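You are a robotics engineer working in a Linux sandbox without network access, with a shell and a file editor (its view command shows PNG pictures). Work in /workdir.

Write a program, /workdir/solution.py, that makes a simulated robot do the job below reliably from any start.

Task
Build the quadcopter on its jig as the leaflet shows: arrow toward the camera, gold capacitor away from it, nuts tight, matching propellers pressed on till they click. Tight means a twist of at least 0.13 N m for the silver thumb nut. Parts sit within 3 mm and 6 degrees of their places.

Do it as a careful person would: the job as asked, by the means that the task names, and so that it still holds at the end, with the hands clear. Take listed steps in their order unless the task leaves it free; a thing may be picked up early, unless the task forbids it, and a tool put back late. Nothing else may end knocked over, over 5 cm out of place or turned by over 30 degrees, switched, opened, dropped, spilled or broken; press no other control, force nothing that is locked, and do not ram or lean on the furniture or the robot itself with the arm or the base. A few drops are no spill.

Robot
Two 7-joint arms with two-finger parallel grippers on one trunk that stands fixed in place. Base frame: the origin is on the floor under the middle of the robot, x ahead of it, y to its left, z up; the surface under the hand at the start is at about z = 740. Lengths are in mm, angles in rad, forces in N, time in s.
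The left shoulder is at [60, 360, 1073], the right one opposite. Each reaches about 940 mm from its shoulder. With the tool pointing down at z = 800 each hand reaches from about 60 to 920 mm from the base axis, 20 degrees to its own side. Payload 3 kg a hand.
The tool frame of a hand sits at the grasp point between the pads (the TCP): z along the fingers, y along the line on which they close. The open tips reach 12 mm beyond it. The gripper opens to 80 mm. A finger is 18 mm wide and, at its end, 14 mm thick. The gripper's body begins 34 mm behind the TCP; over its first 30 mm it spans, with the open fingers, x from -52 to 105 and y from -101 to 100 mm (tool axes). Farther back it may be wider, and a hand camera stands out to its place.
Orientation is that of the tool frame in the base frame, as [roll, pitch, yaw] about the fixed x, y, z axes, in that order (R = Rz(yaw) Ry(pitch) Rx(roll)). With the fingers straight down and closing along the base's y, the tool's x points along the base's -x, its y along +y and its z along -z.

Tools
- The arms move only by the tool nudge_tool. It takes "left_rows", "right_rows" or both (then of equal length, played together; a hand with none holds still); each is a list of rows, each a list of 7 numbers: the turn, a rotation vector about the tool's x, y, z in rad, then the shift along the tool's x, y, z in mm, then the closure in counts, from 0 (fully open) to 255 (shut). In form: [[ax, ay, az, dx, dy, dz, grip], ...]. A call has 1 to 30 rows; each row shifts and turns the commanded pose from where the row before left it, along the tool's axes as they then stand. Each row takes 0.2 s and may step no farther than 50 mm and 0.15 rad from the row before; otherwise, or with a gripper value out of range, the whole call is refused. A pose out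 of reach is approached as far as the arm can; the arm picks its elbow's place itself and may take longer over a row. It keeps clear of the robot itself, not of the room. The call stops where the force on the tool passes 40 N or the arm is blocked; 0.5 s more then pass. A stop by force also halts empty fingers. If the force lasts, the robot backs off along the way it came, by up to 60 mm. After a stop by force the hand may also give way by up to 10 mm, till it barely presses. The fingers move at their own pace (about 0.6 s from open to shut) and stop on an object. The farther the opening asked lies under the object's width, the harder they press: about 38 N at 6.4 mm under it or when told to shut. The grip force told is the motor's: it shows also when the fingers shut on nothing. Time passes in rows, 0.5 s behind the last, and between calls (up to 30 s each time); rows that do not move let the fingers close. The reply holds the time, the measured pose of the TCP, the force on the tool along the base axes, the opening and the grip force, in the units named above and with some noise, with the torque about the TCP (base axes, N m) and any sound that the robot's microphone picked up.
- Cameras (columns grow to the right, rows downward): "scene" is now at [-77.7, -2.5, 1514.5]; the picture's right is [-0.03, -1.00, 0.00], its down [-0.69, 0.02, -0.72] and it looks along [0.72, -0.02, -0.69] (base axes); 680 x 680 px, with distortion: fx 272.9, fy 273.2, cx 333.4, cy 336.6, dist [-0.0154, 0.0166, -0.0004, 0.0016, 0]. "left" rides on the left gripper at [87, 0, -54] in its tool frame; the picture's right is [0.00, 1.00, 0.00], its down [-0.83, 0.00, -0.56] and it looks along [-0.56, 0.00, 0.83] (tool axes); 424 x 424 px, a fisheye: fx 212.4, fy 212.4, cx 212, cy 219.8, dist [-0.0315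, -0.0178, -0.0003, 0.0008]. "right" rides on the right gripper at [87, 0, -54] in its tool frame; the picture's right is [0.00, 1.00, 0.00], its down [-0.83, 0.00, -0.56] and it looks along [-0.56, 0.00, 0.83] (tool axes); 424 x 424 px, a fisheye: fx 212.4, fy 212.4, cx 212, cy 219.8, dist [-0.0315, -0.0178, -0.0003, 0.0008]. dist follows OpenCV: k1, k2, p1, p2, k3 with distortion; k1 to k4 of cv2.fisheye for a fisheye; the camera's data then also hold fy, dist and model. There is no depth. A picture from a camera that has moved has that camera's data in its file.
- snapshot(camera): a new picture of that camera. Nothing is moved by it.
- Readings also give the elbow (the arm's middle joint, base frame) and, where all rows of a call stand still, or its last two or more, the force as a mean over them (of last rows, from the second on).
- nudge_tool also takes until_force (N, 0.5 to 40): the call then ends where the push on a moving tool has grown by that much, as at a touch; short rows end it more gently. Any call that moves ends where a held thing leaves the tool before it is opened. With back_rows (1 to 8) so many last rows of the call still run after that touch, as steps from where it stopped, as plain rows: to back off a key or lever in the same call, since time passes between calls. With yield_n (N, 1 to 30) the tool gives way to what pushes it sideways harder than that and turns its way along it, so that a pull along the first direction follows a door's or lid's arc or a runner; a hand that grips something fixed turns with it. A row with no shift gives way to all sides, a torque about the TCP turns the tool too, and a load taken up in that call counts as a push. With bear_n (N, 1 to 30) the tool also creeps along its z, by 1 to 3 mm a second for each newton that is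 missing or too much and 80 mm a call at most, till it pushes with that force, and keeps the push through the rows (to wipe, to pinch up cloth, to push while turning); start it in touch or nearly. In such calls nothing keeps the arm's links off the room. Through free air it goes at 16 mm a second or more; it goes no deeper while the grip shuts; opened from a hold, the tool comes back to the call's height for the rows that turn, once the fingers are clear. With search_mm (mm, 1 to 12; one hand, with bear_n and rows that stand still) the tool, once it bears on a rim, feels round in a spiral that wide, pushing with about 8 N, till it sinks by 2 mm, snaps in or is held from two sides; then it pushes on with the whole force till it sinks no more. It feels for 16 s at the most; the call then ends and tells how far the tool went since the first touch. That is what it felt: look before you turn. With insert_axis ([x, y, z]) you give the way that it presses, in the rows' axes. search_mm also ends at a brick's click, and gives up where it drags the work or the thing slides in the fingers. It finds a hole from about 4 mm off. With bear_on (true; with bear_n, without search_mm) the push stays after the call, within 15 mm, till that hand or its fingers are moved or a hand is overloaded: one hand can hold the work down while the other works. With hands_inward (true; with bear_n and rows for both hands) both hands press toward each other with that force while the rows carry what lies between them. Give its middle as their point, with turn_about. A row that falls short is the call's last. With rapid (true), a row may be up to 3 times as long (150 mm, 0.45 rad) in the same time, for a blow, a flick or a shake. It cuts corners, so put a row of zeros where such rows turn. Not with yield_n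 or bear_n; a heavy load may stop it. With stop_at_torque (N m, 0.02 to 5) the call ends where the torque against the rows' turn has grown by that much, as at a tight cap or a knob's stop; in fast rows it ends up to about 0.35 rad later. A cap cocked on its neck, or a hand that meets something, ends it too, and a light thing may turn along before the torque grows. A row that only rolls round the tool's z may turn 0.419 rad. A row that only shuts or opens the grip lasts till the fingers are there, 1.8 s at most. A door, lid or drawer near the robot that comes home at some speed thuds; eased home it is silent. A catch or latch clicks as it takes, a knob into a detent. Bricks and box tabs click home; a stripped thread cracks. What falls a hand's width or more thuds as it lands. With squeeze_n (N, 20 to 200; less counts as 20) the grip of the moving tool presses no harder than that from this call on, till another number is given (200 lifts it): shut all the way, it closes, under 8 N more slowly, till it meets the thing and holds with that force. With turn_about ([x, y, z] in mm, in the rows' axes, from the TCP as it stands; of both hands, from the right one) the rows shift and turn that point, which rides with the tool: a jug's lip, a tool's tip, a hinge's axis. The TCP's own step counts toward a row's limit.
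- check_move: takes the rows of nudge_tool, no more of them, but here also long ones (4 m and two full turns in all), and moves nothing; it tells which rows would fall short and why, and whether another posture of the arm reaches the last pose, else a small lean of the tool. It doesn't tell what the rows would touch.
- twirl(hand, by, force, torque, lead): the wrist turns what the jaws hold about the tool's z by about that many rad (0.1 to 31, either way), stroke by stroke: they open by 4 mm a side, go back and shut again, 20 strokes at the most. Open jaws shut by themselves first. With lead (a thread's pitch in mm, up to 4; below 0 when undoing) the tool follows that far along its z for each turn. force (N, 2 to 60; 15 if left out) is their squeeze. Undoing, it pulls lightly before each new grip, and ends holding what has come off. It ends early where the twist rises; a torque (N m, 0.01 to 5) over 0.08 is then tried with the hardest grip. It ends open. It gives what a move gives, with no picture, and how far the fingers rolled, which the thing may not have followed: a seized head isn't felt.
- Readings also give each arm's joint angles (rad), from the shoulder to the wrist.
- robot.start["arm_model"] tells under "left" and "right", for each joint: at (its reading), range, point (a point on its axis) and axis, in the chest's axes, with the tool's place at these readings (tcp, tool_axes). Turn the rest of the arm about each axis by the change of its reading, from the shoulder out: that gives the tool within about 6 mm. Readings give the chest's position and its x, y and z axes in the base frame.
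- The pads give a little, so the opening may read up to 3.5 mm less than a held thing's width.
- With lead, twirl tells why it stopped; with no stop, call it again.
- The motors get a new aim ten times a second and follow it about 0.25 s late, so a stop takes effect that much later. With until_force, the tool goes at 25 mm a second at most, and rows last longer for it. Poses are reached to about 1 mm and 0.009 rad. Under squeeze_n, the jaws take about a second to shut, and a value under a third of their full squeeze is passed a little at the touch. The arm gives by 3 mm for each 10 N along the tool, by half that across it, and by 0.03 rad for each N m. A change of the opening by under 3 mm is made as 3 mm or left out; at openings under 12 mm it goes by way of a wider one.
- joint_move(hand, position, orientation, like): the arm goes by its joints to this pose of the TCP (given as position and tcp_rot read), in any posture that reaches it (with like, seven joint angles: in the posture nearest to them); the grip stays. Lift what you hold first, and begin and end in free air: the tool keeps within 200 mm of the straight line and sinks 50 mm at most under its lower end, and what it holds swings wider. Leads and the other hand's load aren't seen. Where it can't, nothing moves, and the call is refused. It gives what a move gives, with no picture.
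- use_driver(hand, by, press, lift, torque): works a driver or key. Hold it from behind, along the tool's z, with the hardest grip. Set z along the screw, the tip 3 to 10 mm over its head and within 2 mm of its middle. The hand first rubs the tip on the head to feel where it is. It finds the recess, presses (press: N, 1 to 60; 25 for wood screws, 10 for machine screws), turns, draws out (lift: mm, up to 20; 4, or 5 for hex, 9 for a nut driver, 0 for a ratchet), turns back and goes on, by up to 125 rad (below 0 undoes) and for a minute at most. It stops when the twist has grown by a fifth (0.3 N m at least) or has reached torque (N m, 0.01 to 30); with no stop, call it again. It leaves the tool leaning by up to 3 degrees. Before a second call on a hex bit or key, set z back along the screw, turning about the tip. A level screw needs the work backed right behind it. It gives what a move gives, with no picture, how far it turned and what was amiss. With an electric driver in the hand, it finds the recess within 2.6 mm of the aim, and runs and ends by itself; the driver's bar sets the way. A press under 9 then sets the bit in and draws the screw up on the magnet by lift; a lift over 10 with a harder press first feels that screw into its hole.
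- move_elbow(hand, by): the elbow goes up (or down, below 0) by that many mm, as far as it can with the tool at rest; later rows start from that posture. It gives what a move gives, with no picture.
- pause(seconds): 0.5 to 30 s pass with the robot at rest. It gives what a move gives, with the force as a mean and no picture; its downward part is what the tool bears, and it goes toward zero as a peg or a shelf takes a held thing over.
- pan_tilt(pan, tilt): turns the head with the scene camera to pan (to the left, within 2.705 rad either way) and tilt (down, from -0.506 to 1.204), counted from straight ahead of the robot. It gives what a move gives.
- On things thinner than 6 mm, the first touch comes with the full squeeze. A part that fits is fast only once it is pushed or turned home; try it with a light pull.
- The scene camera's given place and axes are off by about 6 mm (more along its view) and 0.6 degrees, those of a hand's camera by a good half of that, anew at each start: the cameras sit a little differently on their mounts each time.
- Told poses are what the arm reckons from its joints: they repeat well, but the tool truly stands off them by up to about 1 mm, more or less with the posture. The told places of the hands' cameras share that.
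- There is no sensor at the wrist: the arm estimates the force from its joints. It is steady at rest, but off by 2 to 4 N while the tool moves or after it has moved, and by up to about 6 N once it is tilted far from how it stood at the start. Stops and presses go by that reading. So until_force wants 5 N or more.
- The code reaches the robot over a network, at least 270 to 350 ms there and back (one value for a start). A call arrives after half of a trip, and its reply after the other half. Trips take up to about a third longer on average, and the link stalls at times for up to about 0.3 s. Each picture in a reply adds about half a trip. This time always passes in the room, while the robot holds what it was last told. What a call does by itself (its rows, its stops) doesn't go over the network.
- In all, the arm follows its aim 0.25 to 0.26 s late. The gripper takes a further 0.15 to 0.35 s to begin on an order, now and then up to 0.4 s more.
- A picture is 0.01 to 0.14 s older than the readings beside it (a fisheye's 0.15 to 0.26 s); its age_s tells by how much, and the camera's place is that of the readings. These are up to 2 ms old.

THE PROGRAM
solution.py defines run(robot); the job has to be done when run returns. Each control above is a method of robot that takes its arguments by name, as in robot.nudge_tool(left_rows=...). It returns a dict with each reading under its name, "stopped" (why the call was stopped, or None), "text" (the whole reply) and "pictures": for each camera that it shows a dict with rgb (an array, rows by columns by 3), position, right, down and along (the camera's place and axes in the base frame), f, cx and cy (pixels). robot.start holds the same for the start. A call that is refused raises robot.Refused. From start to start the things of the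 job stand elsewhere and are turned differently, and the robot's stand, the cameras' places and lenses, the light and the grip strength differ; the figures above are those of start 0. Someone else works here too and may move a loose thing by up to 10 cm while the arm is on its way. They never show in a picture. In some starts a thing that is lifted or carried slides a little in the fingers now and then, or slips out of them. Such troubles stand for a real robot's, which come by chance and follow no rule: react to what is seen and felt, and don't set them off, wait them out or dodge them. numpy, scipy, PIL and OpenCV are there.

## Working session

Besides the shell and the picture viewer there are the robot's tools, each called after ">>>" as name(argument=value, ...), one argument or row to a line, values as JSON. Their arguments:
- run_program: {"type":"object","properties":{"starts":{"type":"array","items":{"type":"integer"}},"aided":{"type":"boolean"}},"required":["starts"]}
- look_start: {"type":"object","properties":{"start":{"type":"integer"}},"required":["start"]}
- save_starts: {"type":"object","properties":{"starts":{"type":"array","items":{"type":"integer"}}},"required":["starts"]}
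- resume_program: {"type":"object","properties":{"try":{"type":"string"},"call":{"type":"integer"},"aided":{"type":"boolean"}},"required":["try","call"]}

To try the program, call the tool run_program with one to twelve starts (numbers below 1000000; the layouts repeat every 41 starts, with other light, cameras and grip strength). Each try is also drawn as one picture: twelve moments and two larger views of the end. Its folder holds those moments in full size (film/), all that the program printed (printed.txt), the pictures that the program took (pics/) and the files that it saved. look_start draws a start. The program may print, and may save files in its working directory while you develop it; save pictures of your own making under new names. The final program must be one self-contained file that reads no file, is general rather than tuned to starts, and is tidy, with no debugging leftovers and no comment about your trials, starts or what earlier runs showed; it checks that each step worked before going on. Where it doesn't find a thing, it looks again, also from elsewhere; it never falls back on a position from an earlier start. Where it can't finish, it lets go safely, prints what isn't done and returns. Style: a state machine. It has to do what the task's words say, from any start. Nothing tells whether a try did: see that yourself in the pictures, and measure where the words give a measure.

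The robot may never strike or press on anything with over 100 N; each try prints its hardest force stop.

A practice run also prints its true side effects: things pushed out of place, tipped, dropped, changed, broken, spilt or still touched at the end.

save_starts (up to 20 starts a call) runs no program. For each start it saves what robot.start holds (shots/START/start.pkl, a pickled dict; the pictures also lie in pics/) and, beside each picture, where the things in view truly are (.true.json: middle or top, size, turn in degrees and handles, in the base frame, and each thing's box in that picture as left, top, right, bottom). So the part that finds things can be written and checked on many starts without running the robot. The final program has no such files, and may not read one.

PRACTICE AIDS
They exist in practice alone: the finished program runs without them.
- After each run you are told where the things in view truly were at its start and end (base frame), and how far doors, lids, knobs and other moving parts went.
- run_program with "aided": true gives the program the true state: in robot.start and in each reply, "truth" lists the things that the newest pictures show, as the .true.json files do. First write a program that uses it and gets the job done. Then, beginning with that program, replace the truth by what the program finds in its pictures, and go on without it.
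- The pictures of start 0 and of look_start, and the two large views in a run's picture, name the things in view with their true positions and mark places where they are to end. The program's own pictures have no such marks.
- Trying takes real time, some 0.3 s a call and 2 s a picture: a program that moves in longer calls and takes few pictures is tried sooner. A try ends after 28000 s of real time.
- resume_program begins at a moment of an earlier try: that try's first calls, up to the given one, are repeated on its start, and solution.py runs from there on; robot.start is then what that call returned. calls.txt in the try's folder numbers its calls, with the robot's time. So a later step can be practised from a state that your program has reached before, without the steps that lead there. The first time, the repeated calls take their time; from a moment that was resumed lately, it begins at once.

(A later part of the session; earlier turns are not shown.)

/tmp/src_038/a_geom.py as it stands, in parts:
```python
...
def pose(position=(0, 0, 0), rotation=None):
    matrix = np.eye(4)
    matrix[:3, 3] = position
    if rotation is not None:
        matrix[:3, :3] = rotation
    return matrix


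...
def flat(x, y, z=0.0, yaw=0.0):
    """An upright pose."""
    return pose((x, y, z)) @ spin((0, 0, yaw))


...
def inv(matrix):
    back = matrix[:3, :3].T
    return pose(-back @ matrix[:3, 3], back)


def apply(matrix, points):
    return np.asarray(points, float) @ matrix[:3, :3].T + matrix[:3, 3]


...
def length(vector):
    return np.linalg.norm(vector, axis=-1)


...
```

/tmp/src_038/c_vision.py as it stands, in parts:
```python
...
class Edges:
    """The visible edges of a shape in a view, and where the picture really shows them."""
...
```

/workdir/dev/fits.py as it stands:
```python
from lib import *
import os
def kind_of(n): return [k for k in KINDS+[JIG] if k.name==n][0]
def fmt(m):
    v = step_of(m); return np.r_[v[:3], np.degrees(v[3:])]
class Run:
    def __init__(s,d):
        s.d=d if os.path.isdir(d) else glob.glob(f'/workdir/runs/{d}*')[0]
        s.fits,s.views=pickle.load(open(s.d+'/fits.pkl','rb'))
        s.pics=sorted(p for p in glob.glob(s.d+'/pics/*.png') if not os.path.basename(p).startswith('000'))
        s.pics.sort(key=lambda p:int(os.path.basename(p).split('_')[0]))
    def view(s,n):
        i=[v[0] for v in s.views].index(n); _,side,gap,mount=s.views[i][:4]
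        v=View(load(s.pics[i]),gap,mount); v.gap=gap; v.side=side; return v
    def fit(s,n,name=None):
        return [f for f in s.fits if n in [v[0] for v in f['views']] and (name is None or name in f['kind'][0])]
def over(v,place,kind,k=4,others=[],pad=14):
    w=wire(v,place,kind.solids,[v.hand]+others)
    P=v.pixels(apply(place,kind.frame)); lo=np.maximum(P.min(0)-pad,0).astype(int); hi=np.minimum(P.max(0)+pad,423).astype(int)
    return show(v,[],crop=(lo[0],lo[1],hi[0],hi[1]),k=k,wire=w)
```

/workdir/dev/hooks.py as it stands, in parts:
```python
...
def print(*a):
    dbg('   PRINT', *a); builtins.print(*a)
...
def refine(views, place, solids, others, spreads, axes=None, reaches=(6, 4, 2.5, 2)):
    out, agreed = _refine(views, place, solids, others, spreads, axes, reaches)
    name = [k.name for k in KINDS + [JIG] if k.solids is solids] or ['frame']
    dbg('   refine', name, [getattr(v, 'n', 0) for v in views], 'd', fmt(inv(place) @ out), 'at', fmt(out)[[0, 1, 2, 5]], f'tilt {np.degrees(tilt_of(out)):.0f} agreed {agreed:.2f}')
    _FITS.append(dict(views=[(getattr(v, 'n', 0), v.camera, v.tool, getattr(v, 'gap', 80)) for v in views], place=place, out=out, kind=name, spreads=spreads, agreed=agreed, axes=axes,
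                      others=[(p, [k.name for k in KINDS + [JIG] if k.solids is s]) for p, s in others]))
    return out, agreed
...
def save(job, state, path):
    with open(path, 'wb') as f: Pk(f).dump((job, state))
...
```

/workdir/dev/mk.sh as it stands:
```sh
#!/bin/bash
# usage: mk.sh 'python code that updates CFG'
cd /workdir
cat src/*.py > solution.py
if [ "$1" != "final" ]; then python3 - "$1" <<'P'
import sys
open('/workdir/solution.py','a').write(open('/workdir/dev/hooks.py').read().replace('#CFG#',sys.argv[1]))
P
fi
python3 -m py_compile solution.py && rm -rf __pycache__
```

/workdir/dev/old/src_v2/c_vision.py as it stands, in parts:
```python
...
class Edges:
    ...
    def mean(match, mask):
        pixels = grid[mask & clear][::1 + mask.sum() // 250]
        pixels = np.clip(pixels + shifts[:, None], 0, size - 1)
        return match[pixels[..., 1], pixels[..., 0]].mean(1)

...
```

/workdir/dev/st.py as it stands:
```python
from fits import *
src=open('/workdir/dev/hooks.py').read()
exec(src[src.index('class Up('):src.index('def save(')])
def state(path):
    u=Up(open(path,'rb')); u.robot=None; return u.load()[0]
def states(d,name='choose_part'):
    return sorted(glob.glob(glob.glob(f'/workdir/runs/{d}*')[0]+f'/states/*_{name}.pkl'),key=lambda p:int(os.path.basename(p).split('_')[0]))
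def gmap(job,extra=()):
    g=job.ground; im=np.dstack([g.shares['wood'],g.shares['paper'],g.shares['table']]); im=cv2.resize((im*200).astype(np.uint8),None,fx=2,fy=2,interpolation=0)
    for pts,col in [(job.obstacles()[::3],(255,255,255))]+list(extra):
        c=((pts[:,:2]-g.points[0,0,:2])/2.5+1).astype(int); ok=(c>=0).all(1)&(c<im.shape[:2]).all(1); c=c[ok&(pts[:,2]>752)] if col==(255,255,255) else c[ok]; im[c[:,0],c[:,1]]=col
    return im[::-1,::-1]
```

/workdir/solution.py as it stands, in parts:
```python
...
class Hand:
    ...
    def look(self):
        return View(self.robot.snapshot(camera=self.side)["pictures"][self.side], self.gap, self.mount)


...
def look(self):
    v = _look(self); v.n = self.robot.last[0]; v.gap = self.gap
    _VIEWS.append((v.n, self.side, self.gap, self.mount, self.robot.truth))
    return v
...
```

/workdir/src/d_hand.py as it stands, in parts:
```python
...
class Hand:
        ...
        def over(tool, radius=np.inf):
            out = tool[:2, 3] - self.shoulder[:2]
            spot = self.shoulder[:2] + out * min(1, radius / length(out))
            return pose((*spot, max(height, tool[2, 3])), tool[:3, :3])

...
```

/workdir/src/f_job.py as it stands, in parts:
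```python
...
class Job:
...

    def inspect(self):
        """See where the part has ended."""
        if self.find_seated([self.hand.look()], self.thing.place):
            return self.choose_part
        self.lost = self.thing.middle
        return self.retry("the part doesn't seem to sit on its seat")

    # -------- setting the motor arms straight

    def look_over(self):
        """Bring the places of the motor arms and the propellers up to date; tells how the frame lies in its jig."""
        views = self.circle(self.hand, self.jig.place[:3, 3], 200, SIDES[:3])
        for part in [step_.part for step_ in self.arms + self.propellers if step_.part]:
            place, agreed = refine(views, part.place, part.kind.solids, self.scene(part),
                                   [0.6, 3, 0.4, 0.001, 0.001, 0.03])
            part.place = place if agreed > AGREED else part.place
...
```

```bash
cd /workdir/dev; export OMP_NUM_THREADS=1; cat > t_bias.py <<'P'
from st import *
np.set_printoptions(precision=2,suppress=True,linewidth=200)
R=Run('040_start23')
job=state(states('040_start23','true_up')[0])
rows={}
seen=[]
for f in R.fits:
    if 'motor arm' in f['kind'][0] and len(f['views'])==3 and f['spreads'][1]==3:
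        ns=[v[0] for v in f['views']]
        if ns[0]>1130: continue
        tr=[v for v in R.views if v[0]==ns[-1]][0]; side=tr[1]; tr=tr[4]
        k=kind_of(f['kind'][0]); mid=apply(f['out'],k.middle)
        t=min((t for t in tr if 'arm' in t['name']),key=lambda t:length(np.subtract(t['centre'],mid)[:2]))
        yaw=np.radians(t['yaw']); 
        T=flat(*t['centre'][:2],f['out'][2,3],yaw)@pose(-k.middle*(1,1,0))
        corner=(int(np.sign(mid[0]-750)),int(np.sign(mid[1])))
        views=[R.view(n) for n in ns]
        others=[(p,kind_of(n[0]).solids) for p,n in f['others'] if n]
        d=[(inv(T)@f['out'])[1,3]]
        for v in views:
            o,a=refine([v],f['out'],k.solids,others,f['spreads']); d.append((inv(T)@o)[1,3])
        d.append(f['out'][2,3]); d.append((inv(T)@f['out'])[0,3])
        rows.setdefault((side,corner),[]).append(d)
for k,v in sorted(rows.items()): print(k,len(v),np.mean(v,0),np.std(v,0))
P
time python3 t_bias.py
```

```text
('left', (-1, -1)) 13 [  0.55   0.84   0.41   0.55 762.87  -0.25] [0.34 0.32 0.38 0.33 0.11 0.33]
('left', (-1, 1)) 13 [ -0.35  -0.4   -0.31  -0.33 762.57  -0.48] [0.28 0.31 0.28 0.26 0.17 0.25]
('left', (1, -1)) 13 [ -0.06  -0.32  -0.3    0.08 762.65   0.74] [0.26 0.36 0.3  0.28 0.13 0.29]
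('left', (1, 1)) 13 [ -1.02  -1.4   -0.82  -1.01 762.3    0.37] [0.31 0.35 0.36 0.31 0.1  0.3 ]
('right', (-1, -1)) 5 [ -0.3    0.05  -0.31  -0.72 762.62   0.69] [0.45 0.42 0.44 0.48 0.13 0.22]
('right', (-1, 1)) 5 [  0.37   0.38   0.5    0.31 762.11   0.27] [0.32 0.3  0.38 0.32 0.18 0.25]
('right', (1, -1)) 5 [ -1.02  -1.13  -1.    -0.99 761.97   0.04] [0.53 0.4  0.57 0.51 0.14 0.24]
('right', (1, 1)) 5 [ -0.14  -0.9   -0.29   0.04 761.56  -0.31] [0.17 0.2  0.14 0.24 0.15 0.27]
real	0m23.712s
user	0m22.916s
sys	0m0.578s
```

```bash
cd /workdir; cat src/a_geom.py; cat src/c_vision.py | sed -n 1,216p
```

```text
import itertools
from contextlib import suppress
from dataclasses import dataclass
from functools import cached_property, lru_cache, partial

import cv2
import numpy as np
from scipy.spatial import cKDTree
from scipy.spatial.transform import Rotation

# ---------------------------------------------------------------- poses (4 x 4 matrices, mm)


def pose(position=(0, 0, 0), rotation=None):
    matrix = np.eye(4)
    matrix[:3, 3] = position
    if rotation is not None:
        matrix[:3, :3] = rotation
    return matrix


def spin(vector):
    """A pure turn by a rotation vector."""
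    return pose(rotation=Rotation.from_rotvec(vector).as_matrix())


def flat(x, y, z=0.0, yaw=0.0):
    """An upright pose."""
    return pose((x, y, z)) @ spin((0, 0, yaw))


def step(vector):
    """A pose from three shifts and a rotation vector."""
    return pose(vector[:3]) @ spin(vector[3:])


def step_of(matrix):
    return np.append(matrix[:3, 3], Rotation.from_matrix(matrix[:3, :3]).as_rotvec())


def inv(matrix):
    back = matrix[:3, :3].T
    return pose(-back @ matrix[:3, 3], back)


def apply(matrix, points):
    return np.asarray(points, float) @ matrix[:3, :3].T + matrix[:3, 3]


def yaw_of(matrix):
    return float(np.arctan2(matrix[1, 0], matrix[0, 0]))


def wrap(angle, period=2 * np.pi):
    return (angle + period / 2) % period - period / 2


def raised(matrix, height):
    return pose((0, 0, height)) @ matrix


def length(vector):
    return np.linalg.norm(vector, axis=-1)


def unit(vector):
    return vector / length(vector)


def about(matrix, point, change):
    """The pose after a change in the base's axes that is made about this point of it."""
    pivot = apply(matrix, point)
    return pose(pivot) @ change @ pose(-pivot) @ matrix


def tilt_of(matrix):
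    return float(np.arccos(np.clip(matrix[2, 2], -1, 1)))


def righted(matrix, point):
    """The pose with its tilt taken out, about this point of it."""
    return about(matrix, point, spin(unit(np.cross(matrix[:3, 2], (0, 0, 1)) + (1e-9, 0, 0)) * tilt_of(matrix)))


# ---------------------------------------------------------------- shapes


class Solid:
    """A convex prism or frustum: two rings of corners, joined by side faces, of one stuff."""

    def __init__(self, low, high, stuff, smooth=False):
        self.low, self.high = np.asarray(low, float), np.asarray(high, float)
        self.stuff, self.smooth = stuff, smooth
        self.corners = np.vstack([self.low, self.high])
        self.middle = self.corners.mean(0)
        self.radius = length(self.corners - self.middle).max()
        along = np.roll(self.low + self.high, -1, 0) - self.low - self.high
        caps = [np.cross(ring - self.middle, np.roll(ring, -1, 0) - self.middle).sum(0)
                for ring in (self.low, self.high)]
        normals = np.vstack([np.cross(along, self.high - self.low), caps])
        anchors = np.vstack([self.low, self.low[:1], self.high[:1]])
        normals *= (np.sign(((anchors - self.middle) * normals).sum(1)) / length(normals))[:, None]
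        self.normals, self.offsets = normals, (self.corners @ normals.T).max(0)

    def moved(self, matrix):
        return Solid(apply(matrix, self.low), apply(matrix, self.high), self.stuff, self.smooth)

    def entry(self, origin, rays):
        """How far each ray goes before it enters the solid (inf: it misses)."""
        far = np.full(len(rays), np.inf)
        toward = self.middle - origin
        near = np.flatnonzero(toward @ toward - (rays @ toward) ** 2 < self.radius ** 2)
        if len(near):
            slope = rays[near] @ self.normals.T
            reach = (self.offsets - self.normals @ origin) / np.where(slope == 0, 1e-12, slope)
            enter = np.where(slope < 0, reach, -np.inf).max(1)
            leave = np.where(slope >= 0, reach, np.inf).min(1)
            far[near] = np.where((enter <= leave) & (enter > 0), enter, np.inf)
        return far

    def gap(self, points):
        """A lower bound of each point's distance from the solid (below 0: inside)."""
        return (points @ self.normals.T - self.offsets).max(1)

    def normals_at(self, points):
        return self.normals[(points @ self.normals.T - self.offsets).argmax(-1)]

    def wires(self):
        """Points along its edges, at most 4 mm apart."""
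        n = len(self.low)
        every = max(n // 8, 1)
        pairs = [(ring[i], ring[(i + every) % n]) for ring in (self.low, self.high) for i in range(0, n, every)]
        pairs += list(zip(self.low[::every], self.high[::every]))
        return np.vstack([np.linspace(a, b, int(length(b - a) / 4) + 1, endpoint=False) for a, b in pairs])

    def outlines(self, eye):
        """The edges that can show from eye, each as a chain of corner numbers."""
        n = len(self.low)
        ring = np.append(np.arange(n), 0)
        faces_eye = self.normals[:n] @ eye > self.offsets[:n]
        before = np.roll(faces_eye, 1)
        uprights = np.flatnonzero(faces_eye != before if self.smooth else faces_eye | before)
        return [ring, ring + n] + [np.array([i, i + n]) for i in uprights]


def prism(outline, z0, z1, stuff, smooth=False):
    outline = np.asarray(outline, float)
    low, high = (np.column_stack([outline, np.full(len(outline), z)]) for z in (z0, z1))
    return Solid(low, high, stuff, smooth)


def box(x0, x1, y0, y1, z0, z1, stuff):
    return prism([(x0, y0), (x1, y0), (x1, y1), (x0, y1)], z0, z1, stuff)


def rod(x, y, radius, z0, z1, stuff, top_radius=None, sides=32):
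    angles = np.arange(sides) * 2 * np.pi / sides
    rings = [np.column_stack([x + r * np.cos(angles), y + r * np.sin(angles), np.full(sides, z)])
             for r, z in ((radius, z0), (top_radius or radius, z1))]
    return Solid(*rings, stuff, smooth=True)


def rounded_square(half, corner, z0, z1, stuff):
    outline = [((half - corner) * np.sign(np.cos(q * np.pi / 2 + 0.7)) + corner * np.cos(angle),
                (half - corner) * np.sign(np.sin(q * np.pi / 2 + 0.7)) + corner * np.sin(angle))
               for q in range(4) for angle in (q + np.linspace(0, 1, 6)) * np.pi / 2]
    return prism(outline, z0, z1, stuff, smooth=True)


# ---------------------------------------------------------------- seeing

STUFFS = list(LOOKS)
UNKNOWN = len(STUFFS)
LOOK_TABLE = np.array([*LOOKS.values(), LOOKS["vague"]])
UPWARD = 0.25       # silver mirrors its surroundings, and shows its own colour only where it faces up this much
AGREED = 0.45       # the share of a shape's edges that have to be found
# The turns that leave a part upright, on its side in eight directions, or upside down.
ATTITUDES = ([(0, 0, 0)] + [np.pi / 2 * np.array([np.cos(way), np.sin(way), 0]) for way in np.arange(8) * np.pi / 4]
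             + [(np.pi, 0, 0)])
MOUNT = pose((86.6, 0, -53.4), Rotation.from_matrix([[0, -0.8268, -0.5625], [1, 0, 0], [0, -0.5625, 0.8268]])
             .as_matrix())


def tint(rgb):
    """Brightness and two hues of colours that are scaled to the gripper's white."""
    red, green, blue = np.moveaxis(np.maximum(rgb, 0), -1, 0)
    total = red + green + blue + 0.25
    return np.stack([np.log(total / 3.25), (red - green) / total, ((red + green) / 2 - blue) / total], -1)


def misfit(tints, stuff):
    """How unlike the stuffs (by number) these tints are, in squared spreads."""
    looks = LOOK_TABLE[stuff]
    return (((tints - looks[..., :3]) / looks[..., [3, 4, 4]]) ** 2).sum(-1)


class View:
    """One picture of a hand's fisheye, with where the hand stood and what is accounted for in it."""

    def __init__(self, picture, gap, mount):
        axes = np.array([picture[name] for name in ("right", "down", "along")], float).T
        self.tool = pose(picture["position"], Rotation.from_matrix(axes).as_matrix()) @ inv(MOUNT)
        self.camera = self.tool @ mount
        self.hand = (self.tool, hand_solids(round(gap, 1)))
        self.focal = np.array([picture["f"], picture["fy"]], float)
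        self.centre = np.array([picture["cx"], picture["cy"]], float)
        self.bend = np.append(np.array(picture["dist"], float)[::-1], 1.0)
        rgb = np.asarray(picture["rgb"], np.float32)
        body = self.pixels([(20, y, -46) for y in range(-30, 31, 2)], MOUNT).round().astype(int)
        self.rgb = rgb / np.median(cv2.blur(rgb, (5, 5))[body[:, 1], body[:, 0]], axis=0)
        self.tints = tint(cv2.GaussianBlur(self.rgb, (0, 0), 0.8))
        self.matches = {}
        self.size = rgb.shape[1::-1]
        grid = np.stack(np.meshgrid(*(np.arange(0.5, size, 2) for size in self.size)), -1)
        self.fan = self.rays(grid) @ self.camera[:3, :3]
        self.depth = self._enlarged(np.where(self.inside(grid, 3), np.inf, 0))
        self.known = np.maximum(self.match("table"), self.match("wood"))
        self.explain([self.hand])

    def _enlarged(self, image):
        return cv2.resize(image.astype(np.float32), self.size, interpolation=cv2.INTER_NEAREST)

    def explain(self, scene):
        """Note what the scene's things hide (depth) and which colours they account for (known)."""
        rays = self.fan.reshape(-1, 3) @ self.camera[:3, :3].T
        depth, stuff = (self._enlarged(found.reshape(self.fan.shape[:2])) for found in self.cast(rays, scene))
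        self.depth = np.minimum(self.depth, depth)
        for number in np.unique(stuff[stuff != UNKNOWN]).astype(int):
            region = cv2.dilate((stuff == number).astype(np.uint8), np.ones((5, 5)))
            self.known = np.maximum(self.known, region * self.match(STUFFS[number]))

    def cells(self, points):
        """The rows and columns of the pixels that show these points."""
        pixels = np.clip(self.pixels(points) + 0.5, 0, np.array(self.size) - 1).astype(int)
        return pixels[..., 1], pixels[..., 0]

    def shows(self, point, within=450):
        return self.depth[self.cells(point)] > 0 and length(point - self.camera[:3, 3]) < within

    def pixels(self, points, camera=None):
        local = apply(inv(self.camera if camera is None else camera), points)
        off = length(local[..., :2]) + 1e-9
        angle = np.arctan2(off, local[..., 2])
        bent = angle * np.polyval(self.bend, np.minimum(angle, 1.5) ** 2)
        return self.centre + self.focal * local[..., :2] * (bent / off)[..., None]

    def rays(self, pixels):
        plane = (pixels - self.centre) / self.focal
        bent = length(plane) + 1e-9
        angle = bent
        for _ in range(8):
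            angle = bent / np.polyval(self.bend, np.minimum(angle, 1.5) ** 2)
        local = np.concatenate([plane * (np.sin(angle) / bent)[..., None], np.cos(angle)[..., None]], -1)
        return local @ self.camera[:3, :3].T

    def point(self, pixels, height):
        """Where the pixels' rays reach that height."""
        eye, rays = self.camera[:3, 3], self.rays(np.asarray(pixels, float))
        return eye + rays * ((height - eye[2]) / np.minimum(rays[..., 2], -0.05))[..., None]

    def inside(self, pixels, margin=0):
        return ((length((pixels - self.centre) / self.focal) < 1 - margin / self.focal[0])
                & (pixels > margin).all(-1) & (pixels < np.array(self.size) - 1 - margin).all(-1))

    def colours(self, pixels):
        grid = np.asarray(pixels, np.float32).reshape(len(pixels), -1, 2)
        found = cv2.remap(self.rgb, grid[..., 0], grid[..., 1], cv2.INTER_CUBIC)
        return found.reshape(*pixels.shape[:-1], 3)

    def match(self, stuff):
        """How well each pixel fits a stuff, from 0 to 1."""
        if stuff not in self.matches:
            self.matches[stuff] = 1 / (1 + (misfit(self.tints, STUFFS.index(stuff)) / 9) ** 2)
        return self.matches[stuff]

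    def cast(self, rays, scene):
        """Depth and stuff of what each ray meets first among the scene's (pose, solids)."""
        depth, stuff = np.full(len(rays), np.inf), np.full(len(rays), UNKNOWN)
        for place, solids in scene:
            eye, local = apply(inv(place), self.camera[:3, 3]), rays @ place[:3, :3]
            for solid in solids:
                far = solid.entry(eye, local)
                nearer = far < depth
                depth[nearer], stuff[nearer] = far[nearer], STUFFS.index(solid.stuff)
                if solid.stuff == "silver":
                    upward = solid.normals_at(eye + local[nearer] * far[nearer, None]) @ place[2, :3]
                    stuff[np.flatnonzero(nearer)[upward < UPWARD]] = STUFFS.index("vague")
        return depth, stuff


class Edges:
    """The visible edges of a shape in a view, and where the picture really shows them."""

    def __init__(self, view, place, solids, others, reach):
        self.view = view
        self._sample(place, solids)
        self._keep_visible(place, [(place, solids)] + others, reach)
        self.expected = len(self.points)
        self.weights = np.zeros(0)
        if self.expected:
            self._measure(reach)

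    def _sample(self, place, solids):
        eye = apply(inv(place), self.view.camera[:3, 3])
        corners = np.vstack([solid.corners for solid in solids])
        pixels = self.view.pixels(apply(place, corners))
        first, starts, ends, shares = 0, [], [], []
        for solid in solids:
            for chain in solid.outlines(eye):
                chain = chain + first
                run = np.append(0, np.cumsum(length(np.diff(pixels[chain], axis=0)) + 1e-6))
                marks = np.arange(1.0, run[-1], 2.0)
                link = np.searchsorted(run, marks) - 1
                share = (marks - run[link]) / (run[link + 1] - run[link])
                clear = solid.smooth | (np.minimum(marks - run[link], run[link + 1] - marks) > 1.5)
                starts.append(chain[link][clear])
                ends.append(chain[link + 1][clear])
                shares.append(share[clear])
            first += len(solid.corners)
        self.starts, self.ends, self.shares = (np.concatenate(part) for part in (starts, ends, shares))
        along = corners[self.ends] - corners[self.starts]
        self.points = corners[self.starts] + self.shares[:, None] * along
        self.pixels = self.view.pixels(apply(place, self.points))
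        way = self.view.pixels(apply(place, self.points + 0.01 * along)) - self.pixels
        self.normals = way[:, ::-1] * (1, -1) / (length(way)[:, None] + 1e-12)
        self.sides = np.zeros((len(way), 2), int)

    def _keep(self, mask):
        for name in ("starts", "ends", "shares", "points", "pixels", "normals", "sides"):
            setattr(self, name, getattr(self, name)[mask])

    def _keep_visible(self, place, scene, reach):
        self._keep(self.view.inside(self.pixels, reach + 4))
        beside = np.array([-2.2, -0.4, 0, 0.4, 2.2])[:, None, None]
        rays = self.view.rays(self.pixels + beside * self.normals).reshape(-1, 3)
        depth, stuff = (found.reshape(5, -1) for found in self.view.cast(rays, scene))
        in_front = depth[2] > length(apply(place, self.points) - self.view.camera[:3, 3]) - 0.4
        self.sides = stuff[[1, 3]].T
        self._keep(in_front & (stuff[0] == stuff[1]) & (stuff[3] == stuff[4]) & (stuff[1] != stuff[3])
                   & (stuff != STUFFS.index("vague")).all(0))

    def _measure(self, reach):
        across = np.arange(-reach - 3, reach + 3.1, 0.5)
        line = self.pixels[:, None] + across[:, None] * self.normals[:, None]
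        way = self.normals[:, None, ::-1] * (1, -1)
        profile = sum(self.view.colours(line + shift * way) for shift in (-1, 0, 1)) / 3
        before, after = profile[:, :-8], profile[:, 8:]
        change = after - before
        slope = ((profile[:, 5:-3] - profile[:, 3:-5] + 0.5 * (profile[:, 6:-2] - profile[:, 2:-6]))
                 * change).sum(-1) / (length(change) + 1e-6)
        tints = tint(before), tint(after)
        cost, swapped = (sum(np.minimum(misfit(tints[i], self.sides[:, [order[i]]]), 30) for i in (0, 1))
                         for order in ((0, 1), (1, 0)))
        peak = (slope >= np.roll(slope, 1, 1)) & (slope > np.roll(slope, -1, 1)) & (slope > 0.04)
        peak[:, [0, 1, -2, -1]] = False
        score = ((peak & (cost < 16) & (cost < swapped - 1)) * np.sqrt(np.abs(slope))
                 * np.exp(-cost / 16 - (across[4:-4] / reach) ** 2 / 2))
        rows, best = np.arange(len(score)), np.clip(score.argmax(1), 2, score.shape[1] - 3)
        low, top, high = (slope[rows, best + shift] for shift in (-1, 0, 1))
        offset = across[4:-4][best] + 0.25 * (low - high) / np.minimum(low - 2 * top + high, -1e-6)
        found = score[rows, best] > 0
        self.pixels = self.pixels + offset[:, None] * self.normals
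        self.weights = np.minimum(top / 0.25, 1.0)[found]
        self._keep(found)

    def errors(self, place, camera=None):
        """How far, in pixels, the shape's edges lie from the measured ones."""
        return ((self.view.pixels(apply(place, self.points), camera) - self.pixels) * self.normals).sum(1)


def solve(errors, edges, values, spreads, reach):
    """Robust least squares of the edges' errors; the values are drawn toward zero within their spreads."""
    weights = np.concatenate([edge.weights for edge in edges])
    tolerance = max(reach / 2.5, 0.8)
    now = errors(values)
    slopes = np.column_stack([(errors(values + delta) - now) / 1e-3 for delta in np.diag(spreads * 1e-3)])
    change = np.zeros(len(values))
    for _ in range(8):
        trust = weights / (1 + ((now + slopes @ change) / tolerance) ** 2) ** 2
        normal = slopes.T @ (trust[:, None] * slopes) + np.eye(len(values))
        change = -np.linalg.solve(normal, slopes.T @ (trust * now) + values / spreads)
    agreed = (np.abs(now + slopes @ change) < 1).sum() / max(sum(edge.expected for edge in edges), 20)
    return values + spreads * change, agreed
```

```bash
cd /workdir; sed -n 276,425p src/c_vision.py; grep -n -B14 -A6 "has slid" runs/038_start17/log.txt | cut -c1-220; grep -h PRINT runs/038_*/log.txt | sort | uniq -c
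```

```text
def stands_alone(views, kind, place):
    """Whether what lies round the part is accounted for, so that it isn't just a piece of something larger."""
    angles = np.linspace(0, 2 * np.pi, 40)
    ring = apply(place, kind.middle) + (kind.size + 6) * np.column_stack([np.cos(angles), np.sin(angles), 0 * angles])
    known = np.concatenate([view.known[view.cells(ring)][view.depth[view.cells(ring)] > 100] for view in views])
    return known.sum() > 0.5 * len(known)


def pinpoint(views, kind, place, others, sway):
    """The pose near this that fits the views best, and the share of its edges that agree (0: it isn't there)."""
    if (likeness(views, kind, place) or 0) < 0.15:
        return place, 0
    spreads = [3, 3, 3, sway / 3 + 1e-5, sway / 3 + 1e-5, 0.1]
    fits = [refine(views, place, kind.solids, others, spreads, pose(apply(place, kind.middle)))]
    if kind.period > np.pi:
        # Its front and its back may look much alike.
        place = fits[0][0] @ flat(0, 0, 0, np.pi)
        fits.append(refine(views, place, kind.solids, others, spreads, pose(apply(place, kind.middle))))
    return max(fits, key=lambda fit: fit[1] + (likeness(views, kind, fit[0]) or 0))


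def patches(view, kind, table):
    """Roughly where the patches of a kind's colour lie that nothing accounts for."""
    mask = (view.match(kind.mark) - view.known > 0.4) & (view.depth > 0)
    _, _, stats, middles = cv2.connectedComponentsWithStats(mask.astype(np.uint8))
    for middle, area in zip(middles[1:], stats[1:, cv2.CC_STAT_AREA]):
        point = view.point(middle, table + 20)
        scale = view.focal[0] / length(point - view.camera[:3, 3])
        around = tuple(slice(max(int(at - 70 * scale), 0), int(at + 70 * scale) + 1) for at in middle[::-1])
        if view.shows(point) and 0.15 < area / scale ** 2 / kind.mark_area < 4 and view.known[around].mean() > 0.4:
            yield point


def guesses(kind, eye, point, table, attitude, sway):
    """Poses of a part that has a patch of its colour on the ray through this point, within sway of the attitude."""
    rng, count = np.random.default_rng(0), 700
    turns = (Rotation.from_rotvec(rng.normal(size=(count, 3)) * sway) * Rotation.from_rotvec(attitude)
             * Rotation.from_rotvec(rng.uniform(0, 2 * np.pi, (count, 1)) * (0, 0, 1)))
    anchors = turns.apply(rng.choice([solid.middle for solid in kind.solids if solid.stuff == kind.mark], count))
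    places = np.tile(np.eye(4), (count, 1, 1))
    places[:, :3, :3] = turns.as_matrix()
    lowest = (places[:, 2, :3] @ kind.skin[0].T).min(1)
    levels = table + BOLT_TOP * rng.uniform(size=count) ** 2 + anchors[:, 2] - lowest
    places[:, :3, 3] = eye + (point - eye) * ((levels - eye[2]) / (point[2] - eye[2]))[:, None] - anchors
    return places


def discover(views, kind, others, table, tumbled=False):
    """The parts of a kind that the views show beside the others: upright ones, or in any attitude."""
    attitudes = [((0, 0, 0), 0.0)] + [(attitude, kind.sway) for attitude in ATTITUDES if tumbled]
    found, tried = [], []
    for view in views:
        for point in list(patches(view, kind, table)):
            if view.known[view.cells(point)] > 0.5 or any(length(point - other) < 8 for other in tried):
                continue
            tried.append(point)
            showing, best = [one for one in views if one.shows(point)], (None, AGREED + 0.17 * kind.plain)
            for attitude, sway in attitudes:
                rough = guesses(kind, view.camera[:3, 3], point, table, attitude, sway)
                rough = climb(showing, kind, rough, table - 1, sway)
                fit = pinpoint(showing, kind, rough, others, sway) if stands_alone(showing, kind, rough) else (rough, 0)
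                if fit[1] > max(best[1], AGREED + 0.08 * (sway > 0)):
                    best = fit[0], fit[1] + 0.04
            if best[0] is not None and all(length(apply(best[0], kind.middle) - one.middle) > 8 for one in found):
                found.append(Thing(kind, kind.way_up(best[0])))
                others = others + [found[-1].shape]
                for one in views:
                    one.explain(others[-1:])
    return found


def calibrate(views, jig):
    """How the camera sits on the hand, and where the jig stands, from views of the jig and the fingers."""
    seen = []
    for view in views:
        rough = climb([view], JIG, [jig], jig[2, 3] - 8)
        place, agreed = refine([view], rough, JIG.solids, [], [6, 6, 6, 0.03, 0.03, 0.05], reaches=(9, 6, 4, 2.5))
        if agreed > AGREED:
            seen.append(Edges(view, place, JIG.solids, [view.hand], 2))
    if len(seen) < 4:
        return None
    values = np.zeros(10 + 3 * len(seen))
    spreads = np.array([4] * 3 + [0.01] * 3 + [10, 10, 1, 0.1] + [0.3] * 3 * len(seen))
    fingers = []

    def errors(now):
        mount, place = MOUNT @ step(now[:6]), jig @ flat(*now[6:10])
        return np.concatenate(
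            [edge.errors(place, pose(shift) @ edge.view.tool @ mount)
             for edge, shift in zip(seen, now[10:].reshape(-1, 3))]
            + [edge.errors(np.eye(4), mount) for edge in fingers])

    for reach in (40, 15, 5, 5, 3, 2):
        values, agreed = solve(errors, seen + fingers, values, spreads, reach)
        for view in views:
            view.camera = view.tool @ MOUNT @ step(values[:6])
        if reach <= 5:
            fingers = [Edges(edge.view, *edge.view.hand, [], reach) for edge in seen[:3]]
    return (MOUNT @ step(values[:6]), jig @ flat(*values[6:10])) if agreed > AGREED else None


class Ground:
    """A map of the table's plane: where it is bare, where wood lies and where the leaflet stands."""

    CELL = 5.0

    def __init__(self, height):
        cells = np.meshgrid(np.arange(450, 1200, self.CELL), np.arange(-700, 700, self.CELL), [height], indexing="ij")
        self.points = np.stack(cells, -1)[:, :, 0]
        self.shares = {stuff: np.zeros(self.points.shape[:2]) for stuff in ("table", "wood", "paper")}
        self.range = np.full(self.points.shape[:2], 520.0)

    def add(self, view):
        """Take over the cells that this view shows about as closely as any before."""
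        cells, far = view.cells(self.points), length(self.points - view.camera[:3, 3])
        clear = cv2.erode(np.isinf(view.depth).astype(np.uint8), np.ones((5, 5))) > 0
        better = clear[cells] & (far < self.range + 30)
        self.range[better] = far[better]
        for stuff, share in self.shares.items():
            share[better] = view.match(stuff)[cells][better]

    def _areas(self, stuff, gaps, least):
        mask = cv2.morphologyEx((self.shares[stuff] > 0.5).astype(np.uint8), cv2.MORPH_CLOSE, np.ones((gaps, gaps)))
        return cv2.morphologyEx(mask, cv2.MORPH_OPEN, np.ones((least, least))) > 0

    def cells(self, points):
        cells = np.round((points - self.points[0, 0])[:, :2] / self.CELL).astype(int)
        return tuple(np.clip(cells, 0, np.array(self.range.shape) - 1).T)

    def bare(self, points):
        """How far the table is bare round each cell, and free of these points."""
        mask = self._areas("table", 3, 3).astype(np.uint8)
        mask[self.cells(points)] = 0
        return cv2.distanceTransform(mask, cv2.DIST_L2, 5) * self.CELL

    def wood(self):
        """Points just under the top of the tray and of the rack's board."""
        return self.points[self._areas("wood", 3, 3)] + (0, 0, TRAY_TOP - 2.5)

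    def leaflet(self, behind):
        """Points on the face of the leaflet, which leans back."""
        paper = self._areas("paper", 5, 9) & (self.points[..., 0] > behind)
        foot = self.points[paper & (paper.cumsum(0) == 1)]
        return (foot[:, None] + np.arange(0, 300, 8)[:, None] * (0.25, 0, 1)).reshape(-1, 3)


739-[699] choose_part near right propeller (2250s cpu 96)
740-   plan left grip [  0.56   0.   -15.6    0.    -4.     0.  ] open 13 cost 4.4  twist 3 spare 16
741-[699] measure_part near right propeller (2250s cpu 97)
742-   refine ['green propeller'] [707, 709] d [ 0.71 -0.06 -0.34  0.    0.    0.21] at [844.19 230.68 738.94  -6.16] tilt 0 agreed 0.96
743-[709] grasp near right propeller (2258s cpu 97)
744-   #711 t2168.3 nudge_tool {'until_force': 7.0} -> p[842.1, 230.7, 769.6] F[-1.8, -1.5, 2.7] M[0.12, 0.02, 0.02] g30.1/0.1 {}
745-   #712 t2170.6 nudge_tool {'until_force': 7.0} -> p[843.0, 230.8, 755.4] F[-1.0, -2.2, 1.9] M[0.17, -0.19, 0.1] g30.1/0.0 {}
746-   held [ 0.16  0.05 -0.09  0.19 -0.1  -0.23] gap 16.0
747-[717] carry near right propeller (2263s cpu 97)
748-[721] align near right propeller (2270s cpu 97)
749-   refine ['green propeller'] [727] d [-0.01 -0.07 -0.01 -0.02  0.02  0.43] at [660.06 -88.72 799.25  45.02] tilt 0 agreed 0.15
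750-   refine ['green propeller'] [727] d [ 0.2  -0.04  0.24 -0.03 -1.1   0.26] at [660.19 -88.55 799.5   44.85] tilt 1 agreed 0.12
751-   refine ['green propeller'] [727] d [ 0.2   0.08  2.25  0.01 -0.46  0.2 ] at [660.11 -88.46 798.51  44.79] tilt 0 agreed 0.15
752-   refine ['green propeller'] [727] d [ 0.2  -0.12 -2.26 -0.03 -0.5  -0.11] at [660.24 -88.6  791.    44.48] tilt 0 agreed 0.13
753:   PRINT near right propeller: the part has slid in the fingers
754-   part vs seat [-127.13 -125.67   13.12   -0.      0.17   88.81] held [ 0.16  0.05 -0.09  0.19 -0.1  -0.23]
755-[727] set_aside near right propeller (2276s cpu 97)
756-[727] set_down near right propeller (2276s cpu 97)
757-   #730 t2200.0 nudge_tool {'until_force': 7.0} -> p[589.3, -120.0, 756.6] F[-1.3, -2.8, 0.5] M[0.17, 0.0, 0.1] g15.4/44.1 {}
758-[732] take_stock near right propeller (2286s cpu 97)
759-[732] choose_part near right propeller (2286s cpu 97)
      2    PRINT Not done: near left nut, far right propeller, near right propeller, near left propeller, far left propeller
      6    PRINT The quadcopter is built.
      1    PRINT far right nut: the part slipped out of the fingers
      8    PRINT near left nut: the fingers didn't get round the part as they should
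      4    PRINT near left nut: the nut doesn't get tight
      1    PRINT near left nut: the part isn't where it was seen
      5    PRINT near left nut: the part lies differently than it seemed
      1    PRINT near right nut: the fingers didn't get round the part as they should
      1    PRINT near right nut: the nut doesn't get tight
      1    PRINT near right nut: the part isn't where it was seen
      1    PRINT near right propeller: the part has slid in the fingers
      1    PRINT near right propeller: the part lies differently than it seemed
```

```bash
cd /workdir/dev; export OMP_NUM_THREADS=1; cat > t_h.py <<'P'
from st import *
R=Run('038_start17')
f=R.fit(727)[0]; v=R.view(727); k=kind_of('green propeller')
a=over(v,f['out'],k,k=3,pad=50)
cv2.imwrite('/tmp/m.png',a[...,::-1] if a.ndim==3 else a) if isinstance(a,np.ndarray) else a.save('/tmp/m.png')
e=Edges(v,f['out'],k.solids,[v.hand],2); print(e.expected,len(e.points))
for g in R.fits:
    if 'prop' in g['kind'][0] and len(g['views'])==1: print(g['views'][0][0],g['kind'],round(g['agreed'],2),end='; ')
P
python3 t_h.py; sed -n 1,60p lib.py | head -70
```

```text
147 29
678 ['orange propeller'] 0.68; 678 ['orange propeller'] 0.74; 678 ['orange propeller'] 0.78; 678 ['orange propeller'] 0.81; 699 ['orange propeller'] 0.94; 727 ['green propeller'] 0.15; 727 ['green propeller'] 0.12; 727 ['green propeller'] 0.15; 727 ['green propeller'] 0.13; 757 ['green propeller'] 0.85; 757 ['green propeller'] 0.87; 757 ['green propeller'] 0.88; 757 ['green propeller'] 0.9; 773 ['green propeller'] 0.93; 795 ['orange propeller'] 0.69; 795 ['orange propeller'] 0.83; 795 ['orange propeller'] 0.85; 795 ['orange propeller'] 0.51; 808 ['orange propeller'] 0.87; 830 ['green propeller'] 0.58; 830 ['green propeller'] 0.65; 830 ['green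 propeller'] 0.65; 830 ['green propeller'] 0.17; 843 ['green propeller'] 0.81; import sys,pickle,glob,json,time
for _f in sorted(glob.glob('/workdir/src/*.py')): exec(compile(open(_f).read(),_f,'exec'),globals())
from PIL import Image
from cam import sheet,gam,load
np.set_printoptions(precision=2,suppress=True,linewidth=170)
def show(view,edges,crop=None,k=4,place=None,flip=True,wire=None):
    if crop is None:
        P=np.vstack([e.pixels for e in edges]) if edges else wire; lo=np.maximum(P.min(0)-12,0).astype(int); hi=np.minimum(P.max(0)+12,423).astype(int); crop=(lo[0],lo[1],hi[0],hi[1])
    im=gam(np.clip(view.rgb[crop[1]:crop[3],crop[0]:crop[2]]*190,0,255),0.75); im=cv2.resize(im,None,fx=k,fy=k,interpolation=cv2.INTER_CUBIC)
    f=lambda p:tuple(np.round((p-crop[:2]+.5)*k-.5).astype(int))
    if wire is not None:
        for p in wire: cv2.circle(im,f(p),1 if k>=6 else 0,(255,0,255),-1)
    for n,e in enumerate(edges):
        er=e.errors(place[n]) if place is not None else np.zeros(len(e.pixels))
        for p,nn,d in zip(e.pixels,e.normals,er):
            cv2.line(im,f(p),f(p+d*nn),(255,0,0),1); cv2.circle(im,f(p+d*nn),0,(0,255,0) if abs(d)<.5 else (255,255,0),-1)
    return im[::-1,::-1] if flip else im
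def wire(view,place,solids,others=[]):
    e=Edges.__new__(Edges); e.view=view; e._sample(place,solids)
    e._keep(view.inside(e.pixels))
    d,_=view.cast(view.rays(e.pixels),[(place,solids)]+others)
    return e.pixels[d>length(apply(place,e.points)-view.camera[:3,3])-0.4]
```

View /tmp/m.png

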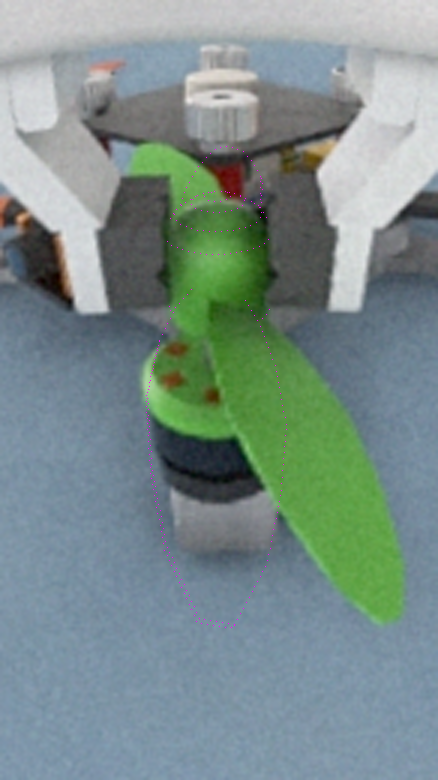

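```bash
cd /workdir; export OMP_NUM_THREADS=1; python3 - <<'P'
s=open('src/a_geom.py').read()
doc='''"""Builds the quadcopter on its jig.

The hands' cameras find the parts by their colours and fit shape models to their edges. The state machine (Job) then
goes through the leaflet: it chooses a hand and a grip, measures the part, takes it, sets it over its posts by sight,
lowers it by feel, makes it fast and looks at the result. A step that fails is taken up again from a fresh look.
"""
'''
if not s.startswith('"""'): open('src/a_geom.py','w').write(doc+s)
P
dev/mk.sh final; python3 - <<'P'
import ast,re,collections
src=open('/workdir/solution.py').read(); t=ast.parse(src)
words=collections.Counter(re.findall(r'[A-Za-z_]\w*',src))
for n in ast.walk(t):
    if isinstance(n,(ast.FunctionDef,ast.ClassDef)) and words[n.name]<2: print('def',n.name)
    if isinstance(n,ast.Name) and isinstance(n.ctx,ast.Store) and words[n.id]<2: print('name',n.id)
    if isinstance(n,ast.Attribute) and isinstance(n.ctx,ast.Store) and words[n.attr]<2: print('attr',n.attr)
    if isinstance(n,ast.alias) and words[n.name]<2: print('import',n.name)
    if isinstance(n,ast.FunctionDef):
        st={x.id for x in ast.walk(n) if isinstance(x,ast.Name) and isinstance(x.ctx,ast.Store)}|{a.arg for a in n.args.args}
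        ld={x.id for x in ast.walk(n) if isinstance(x,ast.Name) and isinstance(x.ctx,ast.Load)}
        if st-ld-{'_','self'}: print(n.name,st-ld)
print([i+1 for i,l in enumerate(src.splitlines()) if len(l)>120], len(src.splitlines()))
P
rm -rf /tmp/src_041; cp -r src /tmp/src_041; dev/mk.sh ""; grep -n "^CFG" solution.py
```

```text
import numpy
import cKDTree
[] 1846
1852:CFG = dict(stop=None, resume=None, skip=[], only=None)
```

```bash
cd /workdir; sed -i '/^from scipy.spatial import cKDTree$/d' src/a_geom.py; grep -n cKDTree dev/*.py src/*.py | head; rm -rf /tmp/src_041; cp -r src /tmp/src_041; dev/mk.sh ""; head -16 solution.py
```

```text
"""Builds the quadcopter on its jig.

The hands' cameras find the parts by their colours and fit shape models to their edges. The state machine (Job) then
goes through the leaflet: it chooses a hand and a grip, measures the part, takes it, sets it over its posts by sight,
lowers it by feel, makes it fast and looks at the result. A step that fails is taken up again from a fresh look.
"""
import itertools
from contextlib import suppress
from dataclasses import dataclass
from functools import cached_property, lru_cache, partial

import cv2
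import numpy as np
from scipy.spatial.transform import Rotation

# ---------------------------------------------------------------- poses (4 x 4 matrices, mm)
```

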